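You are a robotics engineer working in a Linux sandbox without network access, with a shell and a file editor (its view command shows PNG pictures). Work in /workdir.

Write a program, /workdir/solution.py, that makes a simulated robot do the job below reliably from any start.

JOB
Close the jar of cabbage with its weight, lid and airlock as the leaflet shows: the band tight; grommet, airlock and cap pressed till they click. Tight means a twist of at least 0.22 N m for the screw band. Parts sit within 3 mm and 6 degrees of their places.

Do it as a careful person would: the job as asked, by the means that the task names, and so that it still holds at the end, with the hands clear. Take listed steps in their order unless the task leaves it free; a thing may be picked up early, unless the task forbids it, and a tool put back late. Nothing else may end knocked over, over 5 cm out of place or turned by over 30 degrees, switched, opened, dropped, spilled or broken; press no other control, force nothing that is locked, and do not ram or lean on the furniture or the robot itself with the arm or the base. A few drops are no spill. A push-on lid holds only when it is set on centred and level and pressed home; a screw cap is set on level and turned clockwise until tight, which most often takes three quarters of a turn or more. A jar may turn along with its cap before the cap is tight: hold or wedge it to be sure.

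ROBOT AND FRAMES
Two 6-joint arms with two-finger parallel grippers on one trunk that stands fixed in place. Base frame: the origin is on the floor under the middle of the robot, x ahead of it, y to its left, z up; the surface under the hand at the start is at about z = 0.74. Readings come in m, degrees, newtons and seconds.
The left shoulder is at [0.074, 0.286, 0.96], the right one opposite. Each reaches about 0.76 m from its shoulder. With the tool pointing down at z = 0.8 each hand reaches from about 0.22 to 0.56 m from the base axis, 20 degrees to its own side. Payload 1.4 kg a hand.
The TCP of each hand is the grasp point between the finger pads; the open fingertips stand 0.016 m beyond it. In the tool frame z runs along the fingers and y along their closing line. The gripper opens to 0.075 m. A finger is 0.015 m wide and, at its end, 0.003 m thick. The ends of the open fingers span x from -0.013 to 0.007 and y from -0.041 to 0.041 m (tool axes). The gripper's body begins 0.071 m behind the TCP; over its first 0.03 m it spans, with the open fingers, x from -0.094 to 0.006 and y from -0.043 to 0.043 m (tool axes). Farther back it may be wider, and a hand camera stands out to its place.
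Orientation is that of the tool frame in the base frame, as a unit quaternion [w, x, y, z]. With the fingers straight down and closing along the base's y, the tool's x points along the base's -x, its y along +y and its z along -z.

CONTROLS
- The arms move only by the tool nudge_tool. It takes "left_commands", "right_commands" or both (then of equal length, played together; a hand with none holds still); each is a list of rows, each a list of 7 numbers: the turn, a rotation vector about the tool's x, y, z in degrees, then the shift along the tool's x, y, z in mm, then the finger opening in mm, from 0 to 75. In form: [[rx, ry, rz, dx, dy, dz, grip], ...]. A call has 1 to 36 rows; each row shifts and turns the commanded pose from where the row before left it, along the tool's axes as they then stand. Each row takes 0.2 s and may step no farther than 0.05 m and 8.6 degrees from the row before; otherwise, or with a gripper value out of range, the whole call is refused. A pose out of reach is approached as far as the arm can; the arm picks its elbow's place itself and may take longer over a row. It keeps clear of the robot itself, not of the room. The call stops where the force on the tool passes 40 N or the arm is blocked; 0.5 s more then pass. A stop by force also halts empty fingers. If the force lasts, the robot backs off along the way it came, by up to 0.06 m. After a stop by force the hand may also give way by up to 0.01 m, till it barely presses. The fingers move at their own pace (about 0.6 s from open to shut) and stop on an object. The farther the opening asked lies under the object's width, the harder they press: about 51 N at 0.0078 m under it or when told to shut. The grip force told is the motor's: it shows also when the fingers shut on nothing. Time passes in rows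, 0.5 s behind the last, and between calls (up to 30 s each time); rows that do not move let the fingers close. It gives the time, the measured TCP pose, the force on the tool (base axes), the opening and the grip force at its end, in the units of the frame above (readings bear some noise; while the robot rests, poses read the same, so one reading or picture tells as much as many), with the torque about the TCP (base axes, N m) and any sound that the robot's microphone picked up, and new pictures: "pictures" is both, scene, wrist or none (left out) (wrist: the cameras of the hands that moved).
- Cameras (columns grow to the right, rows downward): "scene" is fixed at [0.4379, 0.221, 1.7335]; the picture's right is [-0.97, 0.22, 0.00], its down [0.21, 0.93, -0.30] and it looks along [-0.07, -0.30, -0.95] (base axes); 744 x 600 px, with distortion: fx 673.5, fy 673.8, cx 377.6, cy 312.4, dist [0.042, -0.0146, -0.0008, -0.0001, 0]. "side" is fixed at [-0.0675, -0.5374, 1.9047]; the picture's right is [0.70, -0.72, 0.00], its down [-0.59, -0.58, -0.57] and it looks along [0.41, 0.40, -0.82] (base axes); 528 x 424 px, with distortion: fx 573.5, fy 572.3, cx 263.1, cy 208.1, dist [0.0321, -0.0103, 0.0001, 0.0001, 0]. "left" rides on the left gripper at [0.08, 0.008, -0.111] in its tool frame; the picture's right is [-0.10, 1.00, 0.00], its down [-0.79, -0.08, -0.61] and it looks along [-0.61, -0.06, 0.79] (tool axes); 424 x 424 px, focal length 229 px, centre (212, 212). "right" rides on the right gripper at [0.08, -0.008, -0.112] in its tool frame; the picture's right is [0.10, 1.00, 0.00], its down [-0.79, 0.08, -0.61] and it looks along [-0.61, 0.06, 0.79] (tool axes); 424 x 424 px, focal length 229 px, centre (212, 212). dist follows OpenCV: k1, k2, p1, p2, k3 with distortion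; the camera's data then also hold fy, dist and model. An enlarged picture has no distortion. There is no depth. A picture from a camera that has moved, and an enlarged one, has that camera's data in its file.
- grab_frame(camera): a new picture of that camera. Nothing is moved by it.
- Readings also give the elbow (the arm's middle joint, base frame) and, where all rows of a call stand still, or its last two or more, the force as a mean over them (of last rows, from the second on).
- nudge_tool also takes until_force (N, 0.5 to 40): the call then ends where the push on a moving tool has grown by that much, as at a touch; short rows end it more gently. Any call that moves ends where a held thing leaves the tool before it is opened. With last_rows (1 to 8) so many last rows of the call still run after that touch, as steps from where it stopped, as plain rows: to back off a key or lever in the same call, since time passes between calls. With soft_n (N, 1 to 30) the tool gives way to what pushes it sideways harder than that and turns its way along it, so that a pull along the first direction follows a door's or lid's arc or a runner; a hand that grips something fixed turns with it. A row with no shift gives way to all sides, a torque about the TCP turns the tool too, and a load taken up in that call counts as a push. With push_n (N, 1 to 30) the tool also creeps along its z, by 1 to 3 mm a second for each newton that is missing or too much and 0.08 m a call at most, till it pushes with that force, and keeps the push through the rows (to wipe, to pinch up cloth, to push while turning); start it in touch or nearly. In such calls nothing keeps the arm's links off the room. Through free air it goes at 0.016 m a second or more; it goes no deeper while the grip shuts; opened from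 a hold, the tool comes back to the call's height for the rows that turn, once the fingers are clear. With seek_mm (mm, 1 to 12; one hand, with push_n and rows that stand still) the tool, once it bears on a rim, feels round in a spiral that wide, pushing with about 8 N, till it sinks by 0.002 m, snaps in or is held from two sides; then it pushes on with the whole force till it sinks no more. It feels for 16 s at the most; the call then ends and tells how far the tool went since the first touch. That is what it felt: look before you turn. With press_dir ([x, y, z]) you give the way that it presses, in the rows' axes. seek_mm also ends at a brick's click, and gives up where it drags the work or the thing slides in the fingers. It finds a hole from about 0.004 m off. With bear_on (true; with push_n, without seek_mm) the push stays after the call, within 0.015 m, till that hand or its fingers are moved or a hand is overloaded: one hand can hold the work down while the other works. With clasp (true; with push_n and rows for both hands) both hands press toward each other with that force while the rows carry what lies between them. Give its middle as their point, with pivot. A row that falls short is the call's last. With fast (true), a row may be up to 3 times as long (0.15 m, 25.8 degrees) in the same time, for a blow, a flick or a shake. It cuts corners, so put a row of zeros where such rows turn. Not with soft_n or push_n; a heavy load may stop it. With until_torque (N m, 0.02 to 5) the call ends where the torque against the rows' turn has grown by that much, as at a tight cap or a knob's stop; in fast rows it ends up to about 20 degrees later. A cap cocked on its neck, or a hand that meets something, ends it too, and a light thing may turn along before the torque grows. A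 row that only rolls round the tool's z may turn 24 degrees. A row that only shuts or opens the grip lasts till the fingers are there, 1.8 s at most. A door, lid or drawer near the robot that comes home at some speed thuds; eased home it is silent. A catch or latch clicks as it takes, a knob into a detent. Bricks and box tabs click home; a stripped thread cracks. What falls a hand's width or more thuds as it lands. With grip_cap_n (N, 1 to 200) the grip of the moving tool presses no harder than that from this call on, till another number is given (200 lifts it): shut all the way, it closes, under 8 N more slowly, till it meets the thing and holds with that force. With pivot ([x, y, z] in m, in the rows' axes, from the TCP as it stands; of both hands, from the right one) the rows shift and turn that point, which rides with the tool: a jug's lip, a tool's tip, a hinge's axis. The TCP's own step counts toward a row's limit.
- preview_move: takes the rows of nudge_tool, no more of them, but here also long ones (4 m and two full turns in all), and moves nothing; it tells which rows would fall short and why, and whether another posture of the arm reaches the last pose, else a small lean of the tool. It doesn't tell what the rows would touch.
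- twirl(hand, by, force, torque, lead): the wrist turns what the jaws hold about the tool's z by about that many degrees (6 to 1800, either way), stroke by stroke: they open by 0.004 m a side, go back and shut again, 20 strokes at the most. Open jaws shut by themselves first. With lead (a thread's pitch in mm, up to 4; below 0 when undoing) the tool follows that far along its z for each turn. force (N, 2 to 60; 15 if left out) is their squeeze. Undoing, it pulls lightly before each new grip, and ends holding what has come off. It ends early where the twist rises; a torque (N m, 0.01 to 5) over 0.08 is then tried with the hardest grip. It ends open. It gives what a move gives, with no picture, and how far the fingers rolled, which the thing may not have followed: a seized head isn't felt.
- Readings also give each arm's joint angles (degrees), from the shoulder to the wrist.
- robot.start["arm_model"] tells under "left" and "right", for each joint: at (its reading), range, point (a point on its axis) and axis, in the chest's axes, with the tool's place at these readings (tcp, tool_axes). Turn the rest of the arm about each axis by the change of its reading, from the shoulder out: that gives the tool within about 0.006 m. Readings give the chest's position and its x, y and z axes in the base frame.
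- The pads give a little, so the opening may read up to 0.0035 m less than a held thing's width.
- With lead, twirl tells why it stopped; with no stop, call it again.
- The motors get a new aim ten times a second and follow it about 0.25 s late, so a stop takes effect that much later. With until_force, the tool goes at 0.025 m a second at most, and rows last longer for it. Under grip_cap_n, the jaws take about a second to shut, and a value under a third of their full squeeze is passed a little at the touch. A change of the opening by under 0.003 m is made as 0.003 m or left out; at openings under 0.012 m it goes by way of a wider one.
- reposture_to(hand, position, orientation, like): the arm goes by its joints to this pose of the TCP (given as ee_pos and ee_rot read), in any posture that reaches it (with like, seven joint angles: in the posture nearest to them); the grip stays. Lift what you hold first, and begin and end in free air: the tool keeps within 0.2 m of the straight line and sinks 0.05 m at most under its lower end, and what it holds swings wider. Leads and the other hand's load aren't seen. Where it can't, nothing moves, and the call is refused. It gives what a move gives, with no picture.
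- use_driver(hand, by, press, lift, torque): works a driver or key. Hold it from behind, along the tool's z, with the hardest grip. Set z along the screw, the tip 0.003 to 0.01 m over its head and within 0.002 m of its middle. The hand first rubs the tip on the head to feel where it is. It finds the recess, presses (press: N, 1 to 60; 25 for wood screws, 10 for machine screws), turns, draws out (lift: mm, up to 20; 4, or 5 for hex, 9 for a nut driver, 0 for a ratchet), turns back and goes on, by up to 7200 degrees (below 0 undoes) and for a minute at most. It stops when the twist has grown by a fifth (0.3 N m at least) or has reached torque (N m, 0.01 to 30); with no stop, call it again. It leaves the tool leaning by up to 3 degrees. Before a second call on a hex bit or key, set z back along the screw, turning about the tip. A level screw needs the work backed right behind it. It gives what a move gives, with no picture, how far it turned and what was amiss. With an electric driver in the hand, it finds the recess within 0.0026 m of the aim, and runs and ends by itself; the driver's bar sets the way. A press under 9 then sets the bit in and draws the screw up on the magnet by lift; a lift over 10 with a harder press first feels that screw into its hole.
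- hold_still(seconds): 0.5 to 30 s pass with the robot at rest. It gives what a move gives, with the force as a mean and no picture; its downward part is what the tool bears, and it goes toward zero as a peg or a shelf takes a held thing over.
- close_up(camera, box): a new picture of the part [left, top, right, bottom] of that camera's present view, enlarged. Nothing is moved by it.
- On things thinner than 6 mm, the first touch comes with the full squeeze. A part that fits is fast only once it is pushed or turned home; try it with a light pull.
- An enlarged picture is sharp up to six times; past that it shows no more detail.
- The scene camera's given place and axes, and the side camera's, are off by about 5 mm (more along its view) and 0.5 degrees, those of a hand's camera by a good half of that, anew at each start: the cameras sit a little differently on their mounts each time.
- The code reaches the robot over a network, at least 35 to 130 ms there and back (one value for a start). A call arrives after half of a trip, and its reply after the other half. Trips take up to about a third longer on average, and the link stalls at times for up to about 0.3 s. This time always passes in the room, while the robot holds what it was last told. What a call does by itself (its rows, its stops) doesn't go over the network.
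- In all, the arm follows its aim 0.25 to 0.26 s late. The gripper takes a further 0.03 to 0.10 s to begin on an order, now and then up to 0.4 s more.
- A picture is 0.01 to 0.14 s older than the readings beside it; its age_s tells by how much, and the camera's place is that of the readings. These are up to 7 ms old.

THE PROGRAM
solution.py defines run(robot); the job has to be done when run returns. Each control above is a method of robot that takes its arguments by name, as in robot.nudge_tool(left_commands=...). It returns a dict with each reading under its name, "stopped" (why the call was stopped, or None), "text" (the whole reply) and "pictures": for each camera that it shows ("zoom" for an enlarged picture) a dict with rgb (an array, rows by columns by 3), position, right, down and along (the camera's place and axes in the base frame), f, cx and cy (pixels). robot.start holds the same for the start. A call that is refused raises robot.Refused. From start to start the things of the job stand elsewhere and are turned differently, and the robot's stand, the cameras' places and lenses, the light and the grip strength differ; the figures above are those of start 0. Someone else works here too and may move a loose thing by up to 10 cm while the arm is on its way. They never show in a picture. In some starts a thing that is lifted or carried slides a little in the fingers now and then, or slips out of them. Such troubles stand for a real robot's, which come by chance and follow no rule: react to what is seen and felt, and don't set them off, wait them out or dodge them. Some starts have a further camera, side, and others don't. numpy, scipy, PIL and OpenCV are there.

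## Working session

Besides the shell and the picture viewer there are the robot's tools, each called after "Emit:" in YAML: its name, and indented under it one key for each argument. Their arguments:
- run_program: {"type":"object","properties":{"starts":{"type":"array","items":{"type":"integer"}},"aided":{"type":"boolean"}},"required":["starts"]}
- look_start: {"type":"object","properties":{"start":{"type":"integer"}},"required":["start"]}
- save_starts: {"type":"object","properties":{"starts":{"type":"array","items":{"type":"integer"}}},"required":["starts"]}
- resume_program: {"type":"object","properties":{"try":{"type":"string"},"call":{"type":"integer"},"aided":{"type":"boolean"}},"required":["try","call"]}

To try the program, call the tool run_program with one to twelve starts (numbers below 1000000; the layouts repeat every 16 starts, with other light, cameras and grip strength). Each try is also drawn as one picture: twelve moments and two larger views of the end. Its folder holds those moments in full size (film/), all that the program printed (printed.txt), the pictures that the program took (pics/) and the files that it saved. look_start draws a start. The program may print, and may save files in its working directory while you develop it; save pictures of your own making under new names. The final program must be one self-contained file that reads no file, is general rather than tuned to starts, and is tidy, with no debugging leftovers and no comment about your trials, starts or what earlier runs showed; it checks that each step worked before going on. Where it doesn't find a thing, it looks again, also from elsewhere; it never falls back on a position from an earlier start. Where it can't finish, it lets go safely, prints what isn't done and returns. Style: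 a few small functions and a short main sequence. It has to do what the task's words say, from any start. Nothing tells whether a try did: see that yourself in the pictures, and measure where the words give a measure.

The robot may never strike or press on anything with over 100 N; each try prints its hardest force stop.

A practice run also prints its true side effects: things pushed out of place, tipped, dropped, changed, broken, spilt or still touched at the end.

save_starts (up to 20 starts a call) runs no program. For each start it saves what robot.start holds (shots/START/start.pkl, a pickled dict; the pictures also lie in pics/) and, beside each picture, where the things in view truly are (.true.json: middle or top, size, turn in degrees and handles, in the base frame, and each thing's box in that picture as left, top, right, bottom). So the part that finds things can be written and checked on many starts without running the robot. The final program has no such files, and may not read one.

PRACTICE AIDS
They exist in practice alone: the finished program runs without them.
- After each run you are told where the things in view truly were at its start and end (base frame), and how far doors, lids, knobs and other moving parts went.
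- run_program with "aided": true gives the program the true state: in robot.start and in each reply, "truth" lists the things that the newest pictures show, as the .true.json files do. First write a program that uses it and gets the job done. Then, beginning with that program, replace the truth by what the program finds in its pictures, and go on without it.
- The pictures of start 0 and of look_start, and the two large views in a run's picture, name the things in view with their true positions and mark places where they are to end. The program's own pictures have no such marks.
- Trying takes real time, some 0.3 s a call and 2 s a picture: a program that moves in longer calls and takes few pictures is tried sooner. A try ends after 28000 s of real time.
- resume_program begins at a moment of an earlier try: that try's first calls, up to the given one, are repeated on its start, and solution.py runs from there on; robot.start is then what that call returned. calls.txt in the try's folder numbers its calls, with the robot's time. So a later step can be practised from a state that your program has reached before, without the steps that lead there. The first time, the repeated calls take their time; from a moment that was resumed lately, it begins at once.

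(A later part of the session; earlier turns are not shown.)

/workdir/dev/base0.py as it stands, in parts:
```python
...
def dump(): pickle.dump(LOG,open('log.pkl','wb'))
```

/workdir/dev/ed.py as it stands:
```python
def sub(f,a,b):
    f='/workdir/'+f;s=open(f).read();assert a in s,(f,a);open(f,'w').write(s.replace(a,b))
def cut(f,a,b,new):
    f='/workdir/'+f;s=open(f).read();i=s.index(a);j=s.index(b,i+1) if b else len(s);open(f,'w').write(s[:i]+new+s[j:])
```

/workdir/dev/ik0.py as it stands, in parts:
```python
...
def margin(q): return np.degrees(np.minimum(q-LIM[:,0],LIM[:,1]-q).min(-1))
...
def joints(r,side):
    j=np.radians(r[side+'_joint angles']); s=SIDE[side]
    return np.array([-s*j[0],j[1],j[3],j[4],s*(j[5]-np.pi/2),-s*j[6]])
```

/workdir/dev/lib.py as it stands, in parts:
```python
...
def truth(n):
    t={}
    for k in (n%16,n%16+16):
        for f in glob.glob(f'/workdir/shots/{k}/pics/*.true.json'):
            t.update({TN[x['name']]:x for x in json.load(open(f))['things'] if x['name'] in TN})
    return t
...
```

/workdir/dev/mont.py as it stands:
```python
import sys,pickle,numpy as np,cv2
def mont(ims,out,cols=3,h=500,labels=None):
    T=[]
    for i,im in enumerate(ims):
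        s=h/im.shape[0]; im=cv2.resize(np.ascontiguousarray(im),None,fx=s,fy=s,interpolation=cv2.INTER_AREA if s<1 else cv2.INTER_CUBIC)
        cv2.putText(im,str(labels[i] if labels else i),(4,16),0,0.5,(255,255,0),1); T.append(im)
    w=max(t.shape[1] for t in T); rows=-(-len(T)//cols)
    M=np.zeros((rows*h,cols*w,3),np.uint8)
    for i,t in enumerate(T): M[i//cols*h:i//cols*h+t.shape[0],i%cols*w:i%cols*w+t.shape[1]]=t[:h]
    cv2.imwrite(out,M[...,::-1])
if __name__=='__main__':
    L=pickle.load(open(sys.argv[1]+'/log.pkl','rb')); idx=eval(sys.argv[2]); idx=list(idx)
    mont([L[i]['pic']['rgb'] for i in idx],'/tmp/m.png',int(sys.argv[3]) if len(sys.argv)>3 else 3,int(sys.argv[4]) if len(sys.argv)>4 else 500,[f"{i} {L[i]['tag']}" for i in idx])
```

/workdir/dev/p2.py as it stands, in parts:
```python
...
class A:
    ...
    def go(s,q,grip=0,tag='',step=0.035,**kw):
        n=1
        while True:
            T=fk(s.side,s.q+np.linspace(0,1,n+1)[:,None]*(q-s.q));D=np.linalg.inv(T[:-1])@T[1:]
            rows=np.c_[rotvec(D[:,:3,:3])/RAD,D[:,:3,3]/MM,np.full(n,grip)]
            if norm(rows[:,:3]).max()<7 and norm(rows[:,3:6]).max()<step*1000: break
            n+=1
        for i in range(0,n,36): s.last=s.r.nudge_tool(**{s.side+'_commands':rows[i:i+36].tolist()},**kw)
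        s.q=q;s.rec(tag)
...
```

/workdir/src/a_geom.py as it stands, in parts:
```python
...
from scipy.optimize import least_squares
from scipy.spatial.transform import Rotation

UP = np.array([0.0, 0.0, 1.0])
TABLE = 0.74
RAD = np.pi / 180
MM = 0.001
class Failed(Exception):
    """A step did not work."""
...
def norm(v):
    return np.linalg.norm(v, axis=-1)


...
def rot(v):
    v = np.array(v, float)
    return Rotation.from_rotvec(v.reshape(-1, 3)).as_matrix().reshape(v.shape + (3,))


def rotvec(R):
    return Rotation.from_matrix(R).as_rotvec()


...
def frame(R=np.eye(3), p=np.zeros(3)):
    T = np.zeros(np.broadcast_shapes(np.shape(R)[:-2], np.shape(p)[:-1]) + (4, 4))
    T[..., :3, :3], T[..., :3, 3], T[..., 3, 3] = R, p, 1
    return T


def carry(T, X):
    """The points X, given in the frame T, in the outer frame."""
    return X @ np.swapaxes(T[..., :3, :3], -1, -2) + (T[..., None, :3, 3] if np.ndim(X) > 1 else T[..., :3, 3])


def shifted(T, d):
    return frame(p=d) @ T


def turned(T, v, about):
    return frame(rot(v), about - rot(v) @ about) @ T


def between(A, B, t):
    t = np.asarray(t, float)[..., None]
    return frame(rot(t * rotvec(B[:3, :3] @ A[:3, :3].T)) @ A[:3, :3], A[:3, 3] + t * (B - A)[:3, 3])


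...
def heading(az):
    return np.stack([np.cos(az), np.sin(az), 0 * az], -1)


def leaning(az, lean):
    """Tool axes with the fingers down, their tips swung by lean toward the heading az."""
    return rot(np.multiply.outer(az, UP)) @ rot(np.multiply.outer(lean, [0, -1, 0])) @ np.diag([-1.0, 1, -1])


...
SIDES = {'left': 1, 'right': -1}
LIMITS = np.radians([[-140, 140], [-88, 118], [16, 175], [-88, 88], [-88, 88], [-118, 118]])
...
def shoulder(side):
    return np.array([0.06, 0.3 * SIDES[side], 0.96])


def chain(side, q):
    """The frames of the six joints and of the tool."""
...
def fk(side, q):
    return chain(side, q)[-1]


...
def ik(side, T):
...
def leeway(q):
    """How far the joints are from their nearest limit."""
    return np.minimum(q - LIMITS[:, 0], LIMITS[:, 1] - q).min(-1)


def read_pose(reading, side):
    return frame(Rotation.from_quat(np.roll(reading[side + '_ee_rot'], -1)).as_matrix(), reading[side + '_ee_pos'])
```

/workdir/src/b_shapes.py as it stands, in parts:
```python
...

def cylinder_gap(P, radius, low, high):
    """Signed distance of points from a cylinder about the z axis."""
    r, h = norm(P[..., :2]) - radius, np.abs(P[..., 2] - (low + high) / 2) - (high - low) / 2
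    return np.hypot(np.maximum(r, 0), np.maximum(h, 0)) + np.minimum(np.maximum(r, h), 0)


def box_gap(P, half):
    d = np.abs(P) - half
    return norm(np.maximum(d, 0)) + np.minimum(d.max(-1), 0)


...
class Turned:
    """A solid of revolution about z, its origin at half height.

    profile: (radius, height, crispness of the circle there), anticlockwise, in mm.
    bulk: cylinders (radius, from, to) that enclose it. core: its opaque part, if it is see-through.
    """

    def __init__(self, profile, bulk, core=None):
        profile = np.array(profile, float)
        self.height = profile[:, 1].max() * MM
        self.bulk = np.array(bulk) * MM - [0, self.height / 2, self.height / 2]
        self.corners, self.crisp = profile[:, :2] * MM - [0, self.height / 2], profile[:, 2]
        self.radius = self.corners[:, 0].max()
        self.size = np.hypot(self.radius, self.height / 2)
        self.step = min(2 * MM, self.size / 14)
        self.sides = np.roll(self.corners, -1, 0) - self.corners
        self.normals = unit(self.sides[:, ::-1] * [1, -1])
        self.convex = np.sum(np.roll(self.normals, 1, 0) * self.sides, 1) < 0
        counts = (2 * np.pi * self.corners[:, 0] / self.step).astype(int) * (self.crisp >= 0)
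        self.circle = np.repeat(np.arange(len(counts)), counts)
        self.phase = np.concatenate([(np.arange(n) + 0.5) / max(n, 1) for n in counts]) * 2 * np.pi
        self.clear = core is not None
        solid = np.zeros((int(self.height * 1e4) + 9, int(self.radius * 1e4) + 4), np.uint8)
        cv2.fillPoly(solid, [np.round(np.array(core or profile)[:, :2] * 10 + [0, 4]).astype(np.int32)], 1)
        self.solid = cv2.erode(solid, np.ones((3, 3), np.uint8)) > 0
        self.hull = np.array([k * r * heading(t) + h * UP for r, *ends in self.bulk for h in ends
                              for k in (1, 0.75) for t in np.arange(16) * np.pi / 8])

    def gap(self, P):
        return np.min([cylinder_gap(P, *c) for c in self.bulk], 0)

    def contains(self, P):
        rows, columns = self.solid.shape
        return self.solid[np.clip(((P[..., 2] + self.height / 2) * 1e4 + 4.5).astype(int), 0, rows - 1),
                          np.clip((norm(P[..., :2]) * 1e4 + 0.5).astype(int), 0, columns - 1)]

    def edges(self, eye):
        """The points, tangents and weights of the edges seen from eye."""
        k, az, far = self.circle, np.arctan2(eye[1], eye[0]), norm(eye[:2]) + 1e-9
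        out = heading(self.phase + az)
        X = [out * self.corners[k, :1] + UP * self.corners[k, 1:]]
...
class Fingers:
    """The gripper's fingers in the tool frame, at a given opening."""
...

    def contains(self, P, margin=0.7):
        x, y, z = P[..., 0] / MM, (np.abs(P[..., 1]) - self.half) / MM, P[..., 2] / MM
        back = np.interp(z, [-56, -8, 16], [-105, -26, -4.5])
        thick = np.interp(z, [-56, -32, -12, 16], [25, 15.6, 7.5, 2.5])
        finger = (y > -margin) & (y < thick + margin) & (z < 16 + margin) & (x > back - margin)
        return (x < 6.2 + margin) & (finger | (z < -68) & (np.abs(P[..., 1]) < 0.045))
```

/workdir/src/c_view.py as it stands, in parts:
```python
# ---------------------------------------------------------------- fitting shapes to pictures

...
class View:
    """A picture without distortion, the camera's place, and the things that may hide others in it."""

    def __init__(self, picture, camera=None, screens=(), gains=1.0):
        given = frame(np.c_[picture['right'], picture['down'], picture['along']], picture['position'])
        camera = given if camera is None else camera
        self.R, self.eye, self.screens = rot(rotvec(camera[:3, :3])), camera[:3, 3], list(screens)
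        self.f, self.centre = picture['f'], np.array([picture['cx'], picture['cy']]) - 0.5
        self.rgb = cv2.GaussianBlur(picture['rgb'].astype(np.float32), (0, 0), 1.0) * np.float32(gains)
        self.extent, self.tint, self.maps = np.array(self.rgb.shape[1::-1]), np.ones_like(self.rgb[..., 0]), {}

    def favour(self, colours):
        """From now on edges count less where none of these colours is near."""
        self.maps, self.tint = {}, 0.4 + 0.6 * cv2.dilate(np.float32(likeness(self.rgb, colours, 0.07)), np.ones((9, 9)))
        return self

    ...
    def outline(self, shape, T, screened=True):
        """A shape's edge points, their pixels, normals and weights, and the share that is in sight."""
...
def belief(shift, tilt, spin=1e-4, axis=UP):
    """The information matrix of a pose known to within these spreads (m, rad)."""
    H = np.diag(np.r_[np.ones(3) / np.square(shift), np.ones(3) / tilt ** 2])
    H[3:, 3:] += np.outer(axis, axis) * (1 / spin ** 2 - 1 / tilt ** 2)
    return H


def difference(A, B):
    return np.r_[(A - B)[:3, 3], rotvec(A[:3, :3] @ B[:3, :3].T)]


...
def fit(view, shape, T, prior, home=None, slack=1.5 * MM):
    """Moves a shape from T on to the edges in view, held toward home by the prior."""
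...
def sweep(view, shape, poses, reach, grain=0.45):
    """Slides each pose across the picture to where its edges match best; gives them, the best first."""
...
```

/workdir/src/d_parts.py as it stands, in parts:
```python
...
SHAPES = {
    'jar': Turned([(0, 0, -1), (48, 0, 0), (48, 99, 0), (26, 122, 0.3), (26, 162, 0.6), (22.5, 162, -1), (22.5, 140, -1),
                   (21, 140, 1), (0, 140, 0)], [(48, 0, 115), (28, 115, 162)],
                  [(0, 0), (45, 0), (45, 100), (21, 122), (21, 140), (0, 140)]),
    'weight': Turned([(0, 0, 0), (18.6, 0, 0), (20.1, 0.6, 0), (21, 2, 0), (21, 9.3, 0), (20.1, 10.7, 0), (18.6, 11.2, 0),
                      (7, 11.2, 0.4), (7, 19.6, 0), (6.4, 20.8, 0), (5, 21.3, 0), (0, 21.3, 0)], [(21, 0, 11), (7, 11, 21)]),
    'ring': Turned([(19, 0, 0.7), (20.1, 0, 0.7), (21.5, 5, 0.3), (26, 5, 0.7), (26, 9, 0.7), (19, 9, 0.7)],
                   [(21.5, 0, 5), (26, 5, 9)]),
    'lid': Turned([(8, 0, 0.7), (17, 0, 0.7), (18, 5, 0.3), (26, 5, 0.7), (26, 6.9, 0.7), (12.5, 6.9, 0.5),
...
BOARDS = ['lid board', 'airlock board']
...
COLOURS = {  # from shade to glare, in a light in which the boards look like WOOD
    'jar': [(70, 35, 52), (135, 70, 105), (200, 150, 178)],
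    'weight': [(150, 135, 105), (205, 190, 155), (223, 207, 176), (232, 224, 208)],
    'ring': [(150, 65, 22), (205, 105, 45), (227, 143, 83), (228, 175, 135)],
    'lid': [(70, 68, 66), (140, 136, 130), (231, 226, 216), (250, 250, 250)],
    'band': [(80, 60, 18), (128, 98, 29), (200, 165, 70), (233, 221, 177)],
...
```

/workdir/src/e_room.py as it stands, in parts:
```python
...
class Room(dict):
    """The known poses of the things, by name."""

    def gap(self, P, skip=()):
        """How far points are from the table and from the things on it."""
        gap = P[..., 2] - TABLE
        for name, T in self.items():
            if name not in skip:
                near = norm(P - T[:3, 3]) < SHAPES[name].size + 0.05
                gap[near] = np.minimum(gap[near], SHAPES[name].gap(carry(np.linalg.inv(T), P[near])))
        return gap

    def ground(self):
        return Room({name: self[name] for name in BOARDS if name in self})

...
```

```bash
cd /workdir; ls runs/007_start0 runs/008_start0; head -c 1500 runs/007_start0/calls.txt; python3 - <<'E'
exec(open('/workdir/dev/lib.py').read())
for n in (0,16):
  D=pickle.load(open(f'runs/007_start{n}/log.pkl','rb'))
  for side,L in D.items():
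    for i,e in enumerate(L):
        if e[0]=='wait': print(n,side,'lag before',(L[i-1][1]-L[i-1][2])/RAD,'moved',(e[2]-L[i-1][2])/RAD,'mean lag',np.mean([x[1]-x[2] for x in L[i-25:i]],0)/RAD)
L=D['left']
for a,b in zip(L[:26],L[1:27]): print((b[1]-a[1])[:4]/RAD,(b[2]-a[2])[:4]/RAD,(b[1]-b[2])[:4]/RAD)
E
```

```text
runs/007_start0:
calls.txt
film
film.png
log.pkl
pics
printed.txt
solution.py

runs/008_start0:
calls.txt
film
film.png
out.txt
pics
printed.txt
solution.py
1 3.4 s nudge_tool
2 4.2 s nudge_tool
3 5.0 s nudge_tool
4 5.8 s nudge_tool
5 6.6 s nudge_tool
6 7.4 s nudge_tool
7 8.2 s nudge_tool
8 8.9 s nudge_tool
9 9.7 s nudge_tool
10 10.5 s nudge_tool
11 11.4 s nudge_tool
12 12.2 s nudge_tool
13 12.9 s nudge_tool
14 13.7 s nudge_tool
15 14.5 s nudge_tool
16 15.2 s nudge_tool
17 16.0 s nudge_tool
18 16.8 s nudge_tool
19 17.6 s nudge_tool
20 18.3 s nudge_tool
21 19.3 s nudge_tool
22 20.2 s nudge_tool
23 21.0 s nudge_tool
24 21.7 s nudge_tool
25 22.5 s nudge_tool
26 23.3 s nudge_tool
27 26.9 s hold_still
28 28.9 s nudge_tool
29 29.6 s nudge_tool
30 30.5 s nudge_tool
31 31.3 s nudge_tool
32 32.1 s nudge_tool
33 32.8 s nudge_tool
34 33.6 s nudge_tool
35 34.4 s nudge_tool
36 35.2 s nudge_tool
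37 35.9 s nudge_tool
38 36.7 s nudge_tool
39 37.5 s nudge_tool
40 38.3 s nudge_tool
41 39.0 s nudge_tool
42 39.8 s nudge_tool
43 40.6 s nudge_tool
44 41.4 s nudge_tool
45 42.3 s nudge_tool
46 43.0 s nudge_tool
47 43.8 s nudge_tool
48 44.6 s nudge_tool
49 45.4 s nudge_tool
50 46.1 s nudge_tool
51 46.9 s nudge_tool
52 47.7 s nudge_tool
53 48.5 s nudge_tool
54 52.0 s hold_still
55 54.6 s nudge_tool
56 55.4 s nudge_tool
57 56.2 s nudge_tool
58 57.0 s nudge_tool
59 57.7 s nudge_tool
60 58.5 s nudge_tool
61 59.3 s nudge_tool
62 60.0 s nudge_tool
63 60.8 s nudge_tool
64 61.6 s nudge_tool
65 62.4 s nudge_tool
66 63.1 s nudge_tool
67 63.9 s nudge_tool
68 64.7 s nudge_tool
69 65.5 s nudge_tool
70 66.2 s nudge_tool
71 67.0 s nudge_tool
72 67.8 s nudge_tool
73 68.0 left lag before [-0.2   0.15 -0.55 -0.08 -0.01  0.01] moved [ 0.04  0.03 -0.06  0.03 -0.02  0.04] mean lag [-0.13  0.03 -0.03 -0.12 -0.03 -0.01]
0 left lag before [-0.42 -0.04 -0.19 -0.03  0.17  0.24] moved [ 0.01  0.03 -0.11  0.12 -0.05  0.12] mean lag [-0.01  0.12 -0.08 -0.07 -0.15  0.04]
0 right lag before [ 0.19  0.45 -0.06  0.06 -0.01  0.16] moved [-0.02 -0.   -0.02  0.02  0.01 -0.01] mean lag [ 0.02  0.26 -0.04 -0.11 -0.06 -0.01]
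0 right lag before [ 0.08 -0.2  -0.63 -0.4  -0.47  0.18] moved [ 0.05  0.05 -0.17 -0.01 -0.02  0.08] mean lag [ 0.07  0.28 -0.31  0.07 -0.08  0.02]
16 left lag before [-0.09 -0.08 -0.45  0.18 -0.12 -0.04] moved [ 0.03  0.02 -0.07  0.05 -0.01  0.02] mean lag [-0.04 -0.13 -0.04 -0.04 -0.08  0.09]
16 left lag before [-0.27  0.02 -0.18 -0.03 -0.05  0.3 ] moved [-0.01  0.04 -0.11  0.1  -0.04  0.11] mean lag [-0.01  0.15 -0.04 -0.24 -0.08 -0.14]
16 right lag before [ 0.33  0.37  0.15  0.04 -0.06  0.16] moved [ 0.08 -0.02  0.05 -0.03 -0.04  0.07] mean lag [-0.09  0.16 -0.06  0.04  0.05 -0.12]
16 right lag before [-0.19 -0.26 -0.67 -0.14  0.15 -0.11] moved [-0.02 -0.08  0.14 -0.21  0.06  0.03] mean lag [-0.02  0.18 -0.29  0.05  0.12 -0.09]
[ 0.04 -0.05  0.22  0.04] [ 0.14 -0.03  0.26 -0.06] [ 0.09 -0.55  0.28 -0.15]
[ 0.45  0.34 -0.28 -0.45] [ 0.39  0.01  0.07 -0.11] [ 0.15 -0.22 -0.06 -0.5 ]
[-0.89 -0.12 -0.43 -0.19] [-0.41  0.06 -0.24 -0.25] [-0.33 -0.4  -0.26 -0.44]
[0.2  0.34 0.03 0.57] [ 0.04 -0.02  0.02  0.21] [-0.16 -0.04 -0.25 -0.08]
[ 0.34 -0.04 -0.19 -0.32] [ 0.19 -0.08  0.11 -0.25] [-0.   -0.01 -0.55 -0.15]
[-0.38 -0.14  0.04  0.24] [-0.33 -0.    0.01 -0.04] [-0.05 -0.15 -0.52  0.13]
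[-0.2  -0.09  0.37  0.54] [-0.02  0.03 -0.1   0.32] [-0.22 -0.28 -0.06  0.35]
[ 0.53  0.24  0.13 -0.17] [ 0.31  0.1  -0.03  0.11] [ 0.   -0.14  0.1   0.07]
[ 0.61  0.39  0.14 -0.46] [ 0.39 -0.08  0.1  -0.41] [0.23 0.33 0.14 0.02]
[-0.56  0.01  0.15  0.27] [-0.35  0.13  0.08  0.17] [0.01 0.21 0.2  0.13]
[-0.18 -0.54  0.58 -0.18] [-0.14 -0.03 -0.01  0.05] [-0.02 -0.3   0.8  -0.1 ]
[ 0.56  0.41  0.11 -0.75] [ 0.47  0.    0.57 -0.69] [ 0.06  0.11  0.34 -0.17]
[ 0.27 -0.33  0.51 -0.33] [ 0.12  0.02  0.31 -0.22] [ 0.21 -0.24  0.53 -0.28]
[-0.11  0.64 -0.14 -0.04] [-0.07  0.05  0.29 -0.21] [ 0.18  0.35  0.11 -0.11]
[-0.55  0.06  0.02  0.64] [-0.22  0.05 -0.02  0.38] [-0.16  0.36  0.15  0.14]
[-0.12  0.38 -0.34 -0.17] [-0.1   0.36  0.07 -0.07] [-0.18  0.39 -0.26  0.05]
[ 0.05 -0.43 -0.61 -0.37] [ 0.03 -0.08 -0.47 -0.05] [-0.16  0.04 -0.4  -0.27]
[-0.07 -0.54  0.26 -0.28] [-0.04  0.08 -0.22  0.  ] [-0.19 -0.58  0.09 -0.55]
[-0.79  0.06 -0.29  0.25] [-0.71 -0.08  0.04 -0.16] [-0.27 -0.44 -0.24 -0.14]
[ 0.36 -0.35  0.46  0.43] [ 0.08 -0.06  0.09  0.15] [ 0.01 -0.73  0.12  0.14]
[ 0.34  0.26 -0.08 -0.39] [ 0.19 -0.02  0.03 -0.17] [ 0.16 -0.46  0.01 -0.07]
[-0.49  0.02 -0.3  -0.19] [-0.19  0.13 -0.14 -0.18] [-0.13 -0.57 -0.15 -0.08]
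[ 0.21  0.39 -0.06  0.56] [ 0.06 -0.07  0.1   0.12] [ 0.02 -0.11 -0.31  0.36]
[-0.77  0.3   0.07  0.26] [-0.54 -0.04  0.07  0.11] [-0.22  0.22 -0.31  0.52]
[ 0.28 -0.3  -0.72  0.04] [ 0.16 -0.01 -0.58  0.37] [-0.09 -0.08 -0.45  0.18]
[0. 0. 0. 0.] [ 0.03  0.02 -0.07  0.05] [-0.12 -0.09 -0.38  0.13]
```

```bash
cd /workdir; cat > src/f_arm.py <<'E'
# ---------------------------------------------------------------- moving an arm

STIFFNESS = np.array([80, 80, 80, 10, 10, 10.0])  # N m per radian
FRICTION = np.radians([0.18, 0.45, 0.38, 0.24, 0.18, 0.18])  # lag at which a joint begins to turn


def hand_balls(opening):
    """Balls (x, y, z, radius) in the tool frame that enclose the gripper and its camera, with a margin."""
    balls = []
    for z in (16, 12, 8, 3, -3, -10, -19, -30, -42, -56):
        back, thick = Fingers.section(z)
        balls += [(x, s * (opening / 2 / MM + y), z, (16 - z) / 16) for s in (1, -1) for y in (0, thick)
                  for x in np.linspace(back, 6, 3 + int(-back / 14))]
    balls += [(x, y, -86, 22) for x in (-82, -57, -32, -7) for y in (-32, 0, 32)]
    balls += [(-44, 0, -120, 42), (-44, 0, -160, 42), (20, 0, -128, 16), (55, 0, -125, 16), (92, 0, -122, 26)]
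    return np.array(balls) * MM


class Arm:
    """One arm: where it is told to be, where it truly is, and what it holds."""

    def __init__(self, robot, side):
        self.robot, self.side, self.other = robot, side, None
        self.note(robot.start)
        self.aim, self.grip, self.load = self.joints, self.width, None
        self.offsets, self.shift, self.sag, self.sightings = np.zeros(6), np.zeros(3), np.zeros(6), []
        self.mount = np.linalg.inv(fk(side, self.joints)) @ View(robot.start['pictures'][side]).camera

    def note(self, reply):
        self.reply, self.width = reply, reply[self.side + '_width']
        self.joints = ik(self.side, read_pose(reply, self.side))

    def pose(self, q=None):
        """The true pose of the tool when the joints read q."""
        return shifted(fk(self.side, (self.joints if q is None else q) + self.offsets), self.shift)

    def solve(self, T):
        return ik(self.side, shifted(T, -self.shift)) - self.offsets

    def balls(self, q, opening, load=None):
        """Centres and radii of balls that enclose the arm, the hand and a load (name, pose in the tool frame)."""
        *joints, tool = chain(self.side, q + self.offsets)
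        hand = hand_balls(opening)
        if load:
            hand = np.r_[hand, np.c_[carry(load[1], SHAPES[load[0]].hull[::2]), 0 * SHAPES[load[0]].hull[::2, 0]]]
        elbow, wrist, knuckle = (F[..., None, :3, 3] for F in joints[2:5])
        links = [elbow + np.linspace(0, 1, 5)[:, None] * (wrist - elbow), knuckle]
        return np.concatenate([carry(tool, hand[:, :3]), *links], -2) + self.shift, np.r_[hand[:, 3], [0.05] * 6]

    def clearance(self, room, q, opening, load=None, mind_other=True):
        """The least gap between the arm in the postures q and all around it."""
        centres, radii = self.balls(q, opening, load)
        gaps = room.gap(centres) - radii
        if mind_other:
            theirs, their_radii = self.other.balls(self.other.joints, self.other.grip)
            distance, nearest = cKDTree(theirs).query(centres, distance_upper_bound=0.16)
            gaps = np.minimum(gaps, distance - np.r_[their_radii, 0][nearest] - radii - 0.025)
        return gaps.min(-1)

    def play(self, path, pace=30 * MM, **options):
        """Runs the command through these postures, pace a row at most. Tells whether it got to the end."""
        aims = [self.aim]
        for q in path:
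            poses = fk(self.side, np.linspace(aims[-1], q, 9))
            step = 8 * np.abs([difference(A, B) for A, B in zip(poses, poses[1:])]).max(0)
            aims += list(np.linspace(aims[-1], q, 2 + int(max(norm(step[:3]) / pace, norm(step[3:]) / min(0.12, 6 * pace))))[1:])
        poses = fk(self.side, np.array(aims))
        steps = np.linalg.inv(poses[:-1]) @ poses[1:]
        rows = np.c_[rotvec(steps[:, :3, :3]) / RAD, steps[:, :3, 3] / MM, np.full(len(steps), np.clip(self.grip / MM, 0, 75))]
        for first in range(0, len(rows), 36):
            self.note(self.robot.nudge_tool(**{self.side + '_commands': rows[first:first + 36].tolist()}, **options))
            if self.reply['stopped'] or 'now the measured one' in self.reply['text']:
                self.aim = self.joints
                return False
        self.aim = aims[-1]
        return True

    def move(self, path, pace=30 * MM, **options):
        if not self.play(path, pace, **options):
            raise Failed(f'the {self.side} arm was stopped on its way')

    def glide(self, T, pace=8 * MM, **options):
        """Moves the tool straight to T, with an allowance for the joints' friction."""
        start = self.pose()
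        path = self.solve(between(start, T, np.linspace(0, 1, 2 + int(norm(difference(T, start)[:3]) / pace))))
        lead = self.sag + FRICTION * np.tanh(np.diff(path, axis=0) / (0.06 * RAD))
        return self.play(np.clip(path[1:] + lead, *(LIMITS + [RAD, -RAD]).T), 2 * pace, **options)

    def settle(self, T, tolerance=0.5 * MM, tries=10):
        """Brings the tool to T through free air. Tells whether it got there."""
        for k in range(tries):
            error = difference(T, self.pose())
            if norm(error[:3]) < tolerance and norm(error[3:]) < 0.015:
                return True
            if k:
                self.sag = np.clip(self.sag + 0.5 * (self.solve(T) - self.joints), -RAD, RAD)
            if not self.glide(T):
                break
        return norm(difference(T, self.pose())[:3]) < 3 * tolerance

    def set_grip(self, opening, force=None):
        self.grip = opening
        self.move([self.aim], **({'grip_cap_n': force} if force else {}))

    def detours(self, q):
        """The posture q, postures above and behind it, and a tucked one."""
        T = self.pose(q)
        ways = self.solve(np.array([shifted(T, up * UP - back * T[:3, 2]) for up, back in
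                                    ((0.05, 0), (0.11, 0), (0, 0.06), (0.07, 0.06), (0.18, 0.04), (0.25, 0.1))]))
        return [q, *ways[leeway(ways) > 2 * RAD], np.r_[q[0], np.radians([-15, 85, 70, 0, 0])]]

    def travel(self, room, goal):
        """Goes to a posture by the shortest way that keeps clear of everything."""
        known = {}

        def gap(a, b):
            key = a.tobytes() + b.tobytes()
            if key not in known:
                postures = np.linspace(a, b, 2 + int(np.abs(b - a).max() / (2 * RAD)))
                known[key] = self.clearance(room, postures, self.grip, self.load).min()
            return known[key]

        wanted = min(0.015, 0.9 * gap(self.joints, self.joints), 0.9 * gap(goal, goal)) - 0.1 * MM
        ways = [[self.joints, a, b, goal] for a in self.detours(self.joints) for b in self.detours(goal)]
        for way in sorted(ways, key=lambda way: norm(np.diff(way, axis=0) * [2, 2, 2, 1, 1, 0.5]).sum()):
            if all(gap(a, b) > wanted - 0.15 * abs(wanted) for a, b in zip(way, way[1:])):
                self.sag = np.zeros(6)
                return self.move(np.repeat(way[1:], 2, 0)[:-1])
        raise Failed(f'the {self.side} arm has no clear way')

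    def park(self, room):
        rest = np.radians([80 * SIDES[self.side], -15, 95, 70, 0, 0])
        if np.abs(self.joints - rest).max() > 3 * RAD:
            self.travel(room, rest)

    def vantages(self, room, point, dips, distances):
        """Postures from which the hand's camera sees a point, and its lines of sight."""
        az, dip, distance = (v.ravel() for v in np.meshgrid(np.arange(-120, 121, 10) * RAD, np.radians(dips), distances))
        sights = heading(az) * np.cos(dip)[:, None] - UP * np.sin(dip)[:, None]
        R = leaning(az, 68 * RAD - dip)
        q = self.solve(frame(R, point - distance[:, None] * sights - R @ self.mount[:3, 3]))
        good = np.flatnonzero(leeway(q) > 5 * RAD)
        good = good[self.clearance(room, q[good], self.grip) > 0.02] if len(good) else good
        return q[good], sights[good]

    # ------------------------------------------------------------ the hand's camera

    def look(self, centre=None, radius=None):
        """A picture of a ball of space, or of all that the camera sees; None if the ball is out of view."""
        wide = View(self.robot.start['pictures'][self.side], self.pose() @ self.mount)
        box = [0, 0, *wide.extent.tolist()] if centre is None else wide.box(centre, radius)
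        if box is None:
            return None
        self.note(self.robot.close_up(camera=self.side, box=box))
        screens = [(Fingers(arm.width), arm.pose()) for arm in (self, self.other)]
        return View(self.reply['pictures']['zoom'], self.pose() @ self.mount, screens)

    def find_fingers(self):
        """Corrects the camera's place on the hand by the outline of the fingers."""
        self.set_grip(0.04)
        T, fingers = self.pose(), Fingers(self.width)
        view = self.look(T[:3, 3], 0.04)
        view.screens = []
        tried = sweep(view, fingers, [shifted(T, view.R[:, 2] * d * MM) for d in (-6, -3, 0, 3, 6)], 0.01)
        match = max((fit(view, fingers, S, belief(0.005, 1e-4)) for S in tried), key=lambda m: m.evidence)
        if match.share > 0.4:
            self.mount = shifted(self.mount, (T - match.pose)[:3, 3] @ T[:3, :3])

    def find_itself(self, room):
        """Corrects the arm's pose by the boards that its camera sees. Tells whether it saw one."""
        view, count = self.look(), len(self.sightings)
        view.favour(COLOURS[BOARDS[0]])
        doubt = 0.07 if not count else 0.03 if count < 3 else 0.012
        for name, T in room.ground().items():
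            if view.outline(SHAPES[name], T)[-1] > 0.6:
                turns = [turned(T, UP * a * doubt, T[:3, 3]) for a in np.linspace(-2, 2, 9)]
                tried = sweep(view, SHAPES[name], [shifted(S, view.R[:, 2] * d * doubt) for S in turns for d in (-0.3, 0, 0.3)], doubt)
                match = max((fit(view, SHAPES[name], S, belief(0.03, 0.1, 0.1), slack=4 * MM) for S in tried[:3]), key=lambda m: m.evidence)
                match = fit(view, SHAPES[name], match.pose, belief(0.03, 0.1, 0.1))
                if match.share > 0.55:
                    self.sightings.append((self.joints, np.linalg.inv(self.pose()) @ match.pose, T))
        if len(self.sightings) > count:
            self.calibrate()
        return len(self.sightings) > count

    def calibrate(self):
        """Fits joint offsets and a shift to the sightings, those from postures like the present one counting most."""
        q, seen, true = map(np.array, zip(*self.sightings))
        spread = np.outer(0.4 + norm(q - self.joints), [2 * MM, 2 * MM, 1.2 * MM, 0.004, 0.004, 0.008])

        def misfit(x):
            T = shifted(fk(self.side, q + x[:6]), x[6:]) @ seen
            errors = np.c_[(T - true)[:, :3, 3], rotvec(T[:, :3, :3] @ np.swapaxes(true[:, :3, :3], 1, 2))]
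            return np.r_[(errors / spread).ravel(), x / np.r_[np.radians([1.5, 1.5, 1.5, 5, 5, 5]), [0.02] * 3]]

        x = least_squares(misfit, np.r_[self.offsets, self.shift], loss='soft_l1').x
        self.offsets, self.shift = x[:6], x[6:]


E
python3 - <<'E'
import sys;sys.path.insert(0,'dev')
from ed import *
sub('src/a_geom.py',"from scipy.spatial.transform","from scipy.spatial import cKDTree\nfrom scipy.spatial.transform")
cut('src/b_shapes.py',"def cylinder_gap","def box_gap",'''def tube_gap(P, radius, low, high, bore=-1.0):
    """Signed distance of points from a cylinder or tube about the z axis."""
    r, h = norm(P[..., :2]), np.abs(P[..., 2] - (low + high) / 2) - (high - low) / 2
    r = np.maximum(r - radius, bore - r)
    return np.hypot(np.maximum(r, 0), np.maximum(h, 0)) + np.minimum(np.maximum(r, h), 0)


''')
sub('src/b_shapes.py',"cylinder_gap(P, *c)","tube_gap(P, *c)")
sub('src/b_shapes.py',"bulk: cylinders (radius, from, to) that","bulk: tubes (radius, from, to, bore) that")
sub('src/b_shapes.py',"self.bulk = np.array(bulk) * MM - [0, self.height / 2, self.height / 2]","self.bulk = np.array([(*tube, -1000)[:4] for tube in bulk]) * MM - [0, self.height / 2, self.height / 2, 0]")
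sub('src/b_shapes.py',"for r, *ends in self.bulk for h","for r, *ends, _ in self.bulk for h")
cut('src/b_shapes.py',"    def contains(self, P, margin",None,'''    @staticmethod
    def section(z):
        """How far back a finger reaches and how thick it is at z, all in mm."""
        return np.interp(z, [-56, -8, 16], [-105, -26, -4.5]), np.interp(z, [-56, -32, -12, 16], [25, 15.6, 7.5, 2.5])

    def contains(self, P, margin=0.7):
        x, y, z = P[..., 0] / MM, (np.abs(P[..., 1]) - self.half) / MM, P[..., 2] / MM
        back, thick = self.section(z)
        finger = (y > -margin) & (y < thick + margin) & (z < 16 + margin) & (x > back - margin)
        return (x < 6.2 + margin) & (z > -170) & (x > -106) & (finger | (z < -68) & (np.abs(P[..., 1]) < 0.045))


''')
sub('src/d_parts.py',"[(48, 0, 115), (28, 115, 162)]","[(48, 0, 115), (28, 115, 158, 22.5), (26, 158, 162, 22.5)]")
sub('src/d_parts.py',"[(21.5, 0, 5), (26, 5, 9)]","[(21.5, 0, 5, 19), (26, 5, 9, 19)]")
sub('src/c_view.py',"""        self.R, self.eye, self.screens = rot(rotvec(camera[:3, :3])), camera[:3, 3], list(screens)
""","""        self.R, self.eye, self.screens = rot(rotvec(camera[:3, :3])), camera[:3, 3], list(screens)
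""")
sub('src/c_view.py',"    def favour(self","""    @property
    def camera(self):
        return frame(self.R, self.eye)

    def favour(self""")
cut('src/e_room.py',"    def gap(self, P, skip","    def ground",'''    def gap(self, P):
        """How far points are from the table, the things on it and the robot's stand."""
        gap = np.minimum(P[..., 2] - TABLE, box_gap(P - [0, 0, 0.6], np.array([0.14, 0.45, 0.31])))
        for name, T in self.items():
            near = norm(P - T[:3, 3]) < SHAPES[name].size + 0.07
            gap[near] = np.minimum(gap[near], SHAPES[name].gap(carry(np.linalg.inv(T), P[near])))
        return gap

    def without(self, name):
        return Room({other: T for other, T in self.items() if other != name})

''')
E
cat > dev/wrap.py <<'E'


# ================================================================ dev wrapper
import pickle, contextlib, traceback, sys, time, zlib
np.set_printoptions(precision=2, suppress=True, linewidth=200)
TN={'fermenting jar':'jar','clay weight':'weight','sealing ring':'ring','pierced lid':'lid','screw band':'band','rubber grommet':'grommet','airlock body':'body','float bell':'bell','airlock cap':'cap','lid board':'lid board','airlock board':'airlock board','airlock leaflet':'leaflet'}
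class Spy:
    def __init__(s, robot):
        s._r = robot; s.start = robot.start; s.Refused = robot.Refused; s.n = 0; s.truth = {}
        s._f = open('log.pkl', 'wb'); s._put('start', {}, robot.start)
    def _put(s, name, kw, r):
        e = dict(r)
        if e.get('pictures'): e['pictures'] = {k: dict(p, rgb=cv2.imencode('.png', p['rgb'])[1]) for k, p in e['pictures'].items()}
        pickle.dump((name, kw, e), s._f); s._f.flush()
        for t in r.get('truth') or []:
            if t['name'] in TN: s.truth[TN[t['name']]] = t
    def __getattr__(s, name):
        def call(**kw):
            r = getattr(s._r, name)(**kw); s.n += 1; s._put(name, kw, r)
            if r.get('stopped'): print(f'  [{s.n}] stopped:', r['stopped'])
            return r
        return call
_main = run
def run(robot):
    global SPY
    with open('out.txt', 'w', buffering=1) as f, contextlib.redirect_stdout(f):
        SPY = Spy(robot); t0 = time.process_time()
        try: _main(SPY)
        except BaseException: traceback.print_exc(file=f)
        print('calls', SPY.n, 'cpu', round(time.process_time() - t0))
E
cat > dev/p4.py <<'E'
def true_room(spy):
    spy.grab_frame(camera='scene');room=Room()
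    for k,t in spy.truth.items():
        if k in BOARDS: room[k]=frame(rot(UP*t['yaw']*RAD),t['centre'])
        elif k=='leaflet': room[k]=frame(rot(UP*(t['yaw']+90)*RAD),t['centre'])
        else: room[k]=frame(p=t['centre'])
    return room
def run(robot):
    arms=[Arm(robot,s) for s in('right','left')];arms[0].other,arms[1].other=arms[1],arms[0]
    for a in arms: a.park(Room())
    room=true_room(robot);print(list(room))
    rng=np.random.default_rng(0)
    for a in arms:
        m=a.mount;a.find_fingers();print(a.side,'mount',(a.mount-m)[:3,3]/MM)
        boards=sorted(BOARDS,key=lambda b:-room[b][1,3]*SIDES[a.side])
        for b,dip,dist,swing in((0,55,.38,0),(0,40,.3,40),(0,60,.28,-30),(1,45,.34,0),(0,30,.3,-20),(0,50,.25,20)):
            p=room[boards[b]][:3,3];q,s=a.vantages(room,p,[dip-10,dip,dip+10],[dist,dist+.05])
            if not len(q): print('no vantage');continue
            d=p-shoulder(a.side);want=heading(np.arctan2(d[1],d[0])+swing*RAD)*np.cos(dip*RAD)-UP*np.sin(dip*RAD)
            a.travel(room,q[np.argmax(s@want)]);P=a.pose();n=len(a.sightings);ok=a.find_itself(room)
            print(robot.n,len(a.sightings)-n,'change',difference(a.pose(),P)/np.repeat([MM,RAD],3),'off',a.offsets/RAD,a.shift/MM)
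        T0=shifted(room['jar'],[-0.02,.05*SIDES[a.side],0.15]);d=T0[:3,3]-shoulder(a.side)
        T0=frame(leaning(np.arctan2(d[1],d[0]),45*RAD),T0[:3,3]);a.travel(room,a.solve(T0))
        for k in range(8):
            T=shifted(T0,rng.normal(0,3*MM,3));errs=[];g=a.glide
            def gl(T): r=g(T);errs.append(round(norm((T-a.pose())[:3,3])/MM,1));return r
            a.glide=gl;a.settle(T,.4*MM);del a.glide;print(errs,a.sag/RAD)
        a.park(room)
E
cat > dev/mk.sh <<'E'
#!/bin/bash
# usage: mk.sh probe.py  -> solution.py = src + probe + wrapper
cd /workdir; cat src/*.py $@ dev/wrap.py > solution.py; python3 -m py_compile solution.py
E
chmod +x dev/mk.sh; dev/mk.sh dev/p4.py
```

```text
(no output)
```

Emit:
run_program:
  starts: [10,27,45]
  aided: true

```text
start 10: the program ran to its end; ended at 15 s after 5 calls; force stops 0; side effects: none; picture: runs/010_start10/film.png
truly, at the start (base frame, m): fermenting jar middle [0.491, 0.033, 0.821], turned 24.0 degrees; clay weight middle [0.485, 0.172, 0.768], turned -84.0 degrees; sealing ring middle [0.454, 0.286, 0.762], turned -164.0 degrees; pierced lid middle [0.393, 0.163, 0.766], turned -84.0 degrees; float bell middle [0.434, -0.144, 0.774], turned 45.0 degrees; screw band middle [0.384, 0.254, 0.768], turned -84.0 degrees; rubber grommet middle [0.394, -0.124, 0.758], turned -90.0 degrees; airlock body middle [0.493, -0.259, 0.757], turned -99.0 degrees; airlock cap middle [0.372, -0.19, 0.764], turned 33.0 degrees; airlock board middle [0.43, -0.16, 0.749], turned -90.0 degrees; lid board middle [0.434, 0.213, 0.749], turned -84.0 degrees
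truly, at the end (base frame, m): fermenting jar middle [0.491, 0.033, 0.821], turned 24.0 degrees; clay weight middle [0.485, 0.172, 0.768], turned -84.0 degrees; sealing ring middle [0.454, 0.286, 0.762], turned -164.0 degrees; pierced lid middle [0.393, 0.163, 0.766], turned -84.0 degrees; float bell middle [0.434, -0.144, 0.774], turned 45.0 degrees; screw band middle [0.384, 0.254, 0.768], turned -84.0 degrees; rubber grommet middle [0.394, -0.124, 0.758], turned -90.0 degrees; airlock body middle [0.493, -0.259, 0.757], turned -99.0 degrees; airlock cap middle [0.372, -0.19, 0.764], turned 33.0 degrees

start 27: the program ran to its end; ended at 12 s after 5 calls; force stops 0; side effects: none; picture: runs/010_start27/film.png
truly, at the start (base frame, m): fermenting jar middle [0.44, 0.082, 0.821], turned 120.0 degrees; clay weight middle [0.503, 0.226, 0.768], turned -53.0 degrees; sealing ring middle [0.525, 0.319, 0.762], turned -178.0 degrees; pierced lid middle [0.408, 0.265, 0.766], turned 63.0 degrees; float bell middle [0.506, -0.042, 0.774], turned -164.0 degrees; screw band middle [0.413, 0.415, 0.763], turned 8.0 degrees; rubber grommet middle [0.42, -0.081, 0.758], turned -76.0 degrees; airlock body middle [0.507, -0.133, 0.781], turned -76.0 degrees; airlock cap middle [0.437, -0.151, 0.764], turned -76.0 degrees; lid board middle [0.458, 0.31, 0.749], turned -113.0 degrees; airlock board middle [0.463, -0.107, 0.749], turned -76.0 degrees
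truly, at the end (base frame, m): fermenting jar middle [0.44, 0.082, 0.821], turned 120.0 degrees; clay weight middle [0.503, 0.226, 0.768], turned -53.0 degrees; sealing ring middle [0.525, 0.319, 0.762], turned -178.0 degrees; pierced lid middle [0.408, 0.265, 0.766], turned 63.0 degrees; float bell middle [0.506, -0.042, 0.774], turned -164.0 degrees; screw band middle [0.413, 0.415, 0.763], turned 8.0 degrees; rubber grommet middle [0.42, -0.081, 0.758], turned -76.0 degrees; airlock body middle [0.507, -0.133, 0.781], turned -76.0 degrees; airlock cap middle [0.437, -0.151, 0.764], turned -76.0 degrees

start 45: the program ran to its end; ended at 10 s after 5 calls; force stops 0; side effects: none; picture: runs/010_start45/film.png
truly, at the start (base frame, m): fermenting jar middle [0.568, -0.128, 0.821], turned -14.0 degrees; clay weight middle [0.61, 0.068, 0.768], turned 160.0 degrees; sealing ring middle [0.54, 0.175, 0.762], turned 158.0 degrees; pierced lid middle [0.468, 0.041, 0.766], turned 166.0 degrees; float bell middle [0.562, -0.24, 0.774], turned 83.0 degrees; screw band middle [0.438, 0.148, 0.768], turned 118.0 degrees; rubber grommet middle [0.497, -0.274, 0.758], turned -88.0 degrees; airlock body middle [0.593, -0.445, 0.757], turned -167.0 degrees; airlock cap middle [0.512, -0.328, 0.764], turned -137.0 degrees; airlock board middle [0.534, -0.309, 0.749], turned -88.0 degrees
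truly, at the end (base frame, m): fermenting jar middle [0.568, -0.128, 0.821], turned -14.0 degrees; clay weight middle [0.61, 0.068, 0.768], turned 160.0 degrees; sealing ring middle [0.54, 0.175, 0.762], turned 158.0 degrees; pierced lid middle [0.468, 0.041, 0.766], turned 166.0 degrees; float bell middle [0.562, -0.24, 0.774], turned 83.0 degrees; screw band middle [0.438, 0.148, 0.768], turned 118.0 degrees; rubber grommet middle [0.497, -0.274, 0.758], turned -88.0 degrees; airlock body middle [0.593, -0.445, 0.757], turned -167.0 degrees; airlock cap middle [0.512, -0.328, 0.764], turned -137.0 degrees
```

```bash
cd /workdir; cat runs/010_start10/out.txt
```

```text
['jar', 'weight', 'ring', 'lid', 'bell', 'band', 'grommet', 'body', 'cap', 'airlock board', 'lid board']
Traceback (most recent call last):
  File "solution.py", line 882, in run
    try: _main(SPY)
         ~~~~~^^^^^
  File "solution.py", line 840, in run
    m=a.mount;a.find_fingers();print(a.side,'mount',(a.mount-m)[:3,3]/MM)
              ~~~~~~~~~~~~~~^^
  File "solution.py", line 789, in find_fingers
    view = self.look(T[:3, 3], 0.04)
  File "solution.py", line 781, in look
    self.note(self.robot.close_up(camera=self.side, box=box))
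    ~~~~~~~~~^^^^^^^^^^^^^^^^^^^^^^^^^^^^^^^^^^^^^^^^^^^^^^^^
  File "solution.py", line 657, in note
    self.reply, self.width = reply, reply[self.side + '_width']
                                    ~~~~~^^^^^^^^^^^^^^^^^^^^^^
KeyError: 'right_width'
calls 5 cpu 0
```

```bash
cd /workdir; cat >> dev/lib.py <<'E'
def load(run):
    L=[];f=open(f'/workdir/runs/{run}/log.pkl','rb')
    while True:
        try: e=pickle.load(f)
        except Exception: return L
        for p in (e[2].get('pictures') or {}).values(): p['rgb']=cv2.imdecode(p['rgb'],1)
        L.append(e)
E
python3 - <<'E'
exec(open('/workdir/dev/lib.py').read())
np.set_printoptions(precision=6)
L=load('010_start10')
for n,kw,r in L[4:6]:
    print(n,kw,list(r));print(r['text'][:900]);print({k:{a:(b if a!='rgb' else b.shape) for a,b in p.items()} for k,p in r['pictures'].items()})
E
```

```text
nudge_tool {'right_commands': [[1.15380601444986e-16, -6.391702937858812e-16, 1.1638310424129954e-15, 2.220446049250313e-13, -4.336808689942018e-15, 1.1102230246251565e-13, 40.0]]} ['stopped', 'text', 'clock', 'left_ee_pos', 'left_ee_rot', 'left_force', 'left_mean force', 'left_ft_torque', 'left_width', 'left_grip_force', 'left_joint angles', 'left_elbow', 'right_ee_pos', 'right_ee_rot', 'right_force', 'right_mean force', 'right_ft_torque', 'right_width', 'right_grip_force', 'right_joint angles', 'right_elbow', "right joints allow a turn about the tool's z of", 'chest position', 'chest axes', 'truth', 'pictures']
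clock: 14.7
left_ee_pos: [0.1065, 0.5607, 1.0864]
left_ee_rot: [0.195, -0.622, 0.74, 0.165]
left_force: [-0.7, 1.5, 0.7]
left_mean force: [0.05, 0.81, 0.93]
left_ft_torque: [-0.01, -0.03, -0.01]
left_width: 0.0751
left_grip_force: 0.0
left_joint angles: [-79.8, -14.5, 0.0, 94.5, 70.4, 90.2, 0.2]
left_elbow: [0.0521, 0.2551, 1.2161]
right_ee_pos: [0.1056, -0.56, 1.087]
right_ee_rot: [0.197, 0.621, 0.74, -0.167]
right_force: [-0.2, 0.3, 1.6]
right_mean force: [0.38, -0.59, 0.9]
right_ft_torque: [0.02, 0.0, -0.03]
right_width: 0.04
right_grip_force: 0.1
right_joint angles: [-80.0, -15.0, 0.0, 94.9, 70.2, 90.1, 0.0]
right_elbow: [0.0521, -0.253, 1.2149]
right joints allow a turn about the tool's z of: [120.0, -120.0]
chest position: [0.0001, -0.0, 0.9601]
chest axes: [[1.0, 0.0, 0.0], [0.0, 1.0, 0.0], [0.0, 0.0, 1.0]]
{}
close_up {'camera': 'right', 'box': [144, 135, 278, 269]} ['stopped', 'text', '3.16 times; it has an f, cx and cy of its own', 'truth', 'pictures']
3.16 times; it has an f, cx and cy of its own
{'zoom': {'position': array([ 0.0771, -0.4383,  1.1434]), 'right': array([ 0.9656,  0.2554, -0.0488]), 'down': array([ 0.1412, -0.3577,  0.9231]), 'along': array([ 0.2184, -0.8982, -0.3814]), 'f': 723.9, 'cx': 215.2, 'cy': 243.6, 'age_s': 0.127, 'rgb': (424, 424, 3)}}
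```

```bash
cd /workdir; python3 - <<'E'
import sys;sys.path.insert(0,'dev')
from ed import *
sub('src/f_arm.py',"        self.mount = np.linalg.inv(fk(side, self.joints)) @ View(robot.start['pictures'][side]).camera\n","        self.wide = View(robot.start['pictures'][side])\n        self.mount = self.told_mount = np.linalg.inv(fk(side, self.joints)) @ self.wide.camera\n")
cut('src/f_arm.py',"        wide = View(self.robot.start","    def find_fingers",'''        self.wide.camera = self.pose() @ self.mount
        box = [0, 0, *self.wide.extent.tolist()] if centre is None else self.wide.box(centre, radius)
        if box is None:
            return None
        view = View(self.robot.close_up(camera=self.side, box=box)['pictures']['zoom'])
        self.joints = ik(self.side, view.camera @ np.linalg.inv(self.told_mount))
        view.camera, view.screens = self.pose() @ self.mount, [(Fingers(arm.width), arm.pose()) for arm in (self, self.other)]
        return view

''')
cut('src/c_view.py',"    def __init__(self, picture","        self.f, self.centre",'''    def __init__(self, picture, gains=1.0):
        self.R = rot(rotvec(np.c_[picture['right'], picture['down'], picture['along']]))
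        self.eye, self.screens = np.array(picture['position']), []
''')
sub('src/c_view.py',"    def favour(self","""    @camera.setter
    def camera(self, T):
        self.R, self.eye = T[:3, :3], T[:3, 3]

    def favour(self""")
sub('src/f_arm.py',"""        T, fingers = self.pose(), Fingers(self.width)
        view = self.look(T[:3, 3], 0.04)
        view.screens = []
""","""        view = self.look(self.pose()[:3, 3], 0.04)
        T, fingers, view.screens = self.pose(), Fingers(self.width), []
""")
E
dev/mk.sh dev/p4.py
cat > dev/fake.py <<'E'
"""Kinematic stand-in for the robot: catches plain coding errors before a run. usage: fake.py RUN (start pictures from that run)"""
import sys,os
exec(open('/workdir/dev/lib.py').read())
L=load(sys.argv[1]);os.makedirs('/tmp/fake',exist_ok=True);os.chdir('/tmp/fake')
class Replay:
    Refused=ValueError
    def __init__(s): s.start=L[0][2];s.k=0
    def __getattr__(s,name):
        def call(**kw):
            s.k+=1
            if s.k>=len(L) or L[s.k][0]!=name: raise SystemExit(f'replay ends at {s.k} {name}')
            return L[s.k][2]
        return call
g={};exec(compile(open('/workdir/solution.py').read(),'/workdir/solution.py','exec'),g);g['run'](Replay());print(open('out.txt').read())
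E
python3 dev/fake.py 010_start10 | tail -12
```

```text
           ~~~~~~~~~^^^^^^^^^^^^^^^^^^^^^^^
  File "/workdir/solution.py", line 702, in play
    self.note(self.robot.nudge_tool(**{self.side + '_commands': rows[first:first + 36].tolist()}, **options))
              ~~~~~~~~~~~~~~~~~~~~~^^^^^^^^^^^^^^^^^^^^^^^^^^^^^^^^^^^^^^^^^^^^^^^^^^^^^^^^^^^^^^^^^^^^^^^^^
  File "/workdir/solution.py", line 877, in call
    r = getattr(s._r, name)(**kw); s.n += 1; s._put(name, kw, r)
  File "/workdir/dev/fake.py", line 11, in call
    if s.k>=len(L) or L[s.k][0]!=name: raise SystemExit(f'replay ends at {s.k} {name}')
                                       ^^^^^^^^^^^^^^^^^^^^^^^^^^^^^^^^^^^^^^^^^^^^^^^^
SystemExit: replay ends at 6 nudge_tool
calls 5 cpu 0
```

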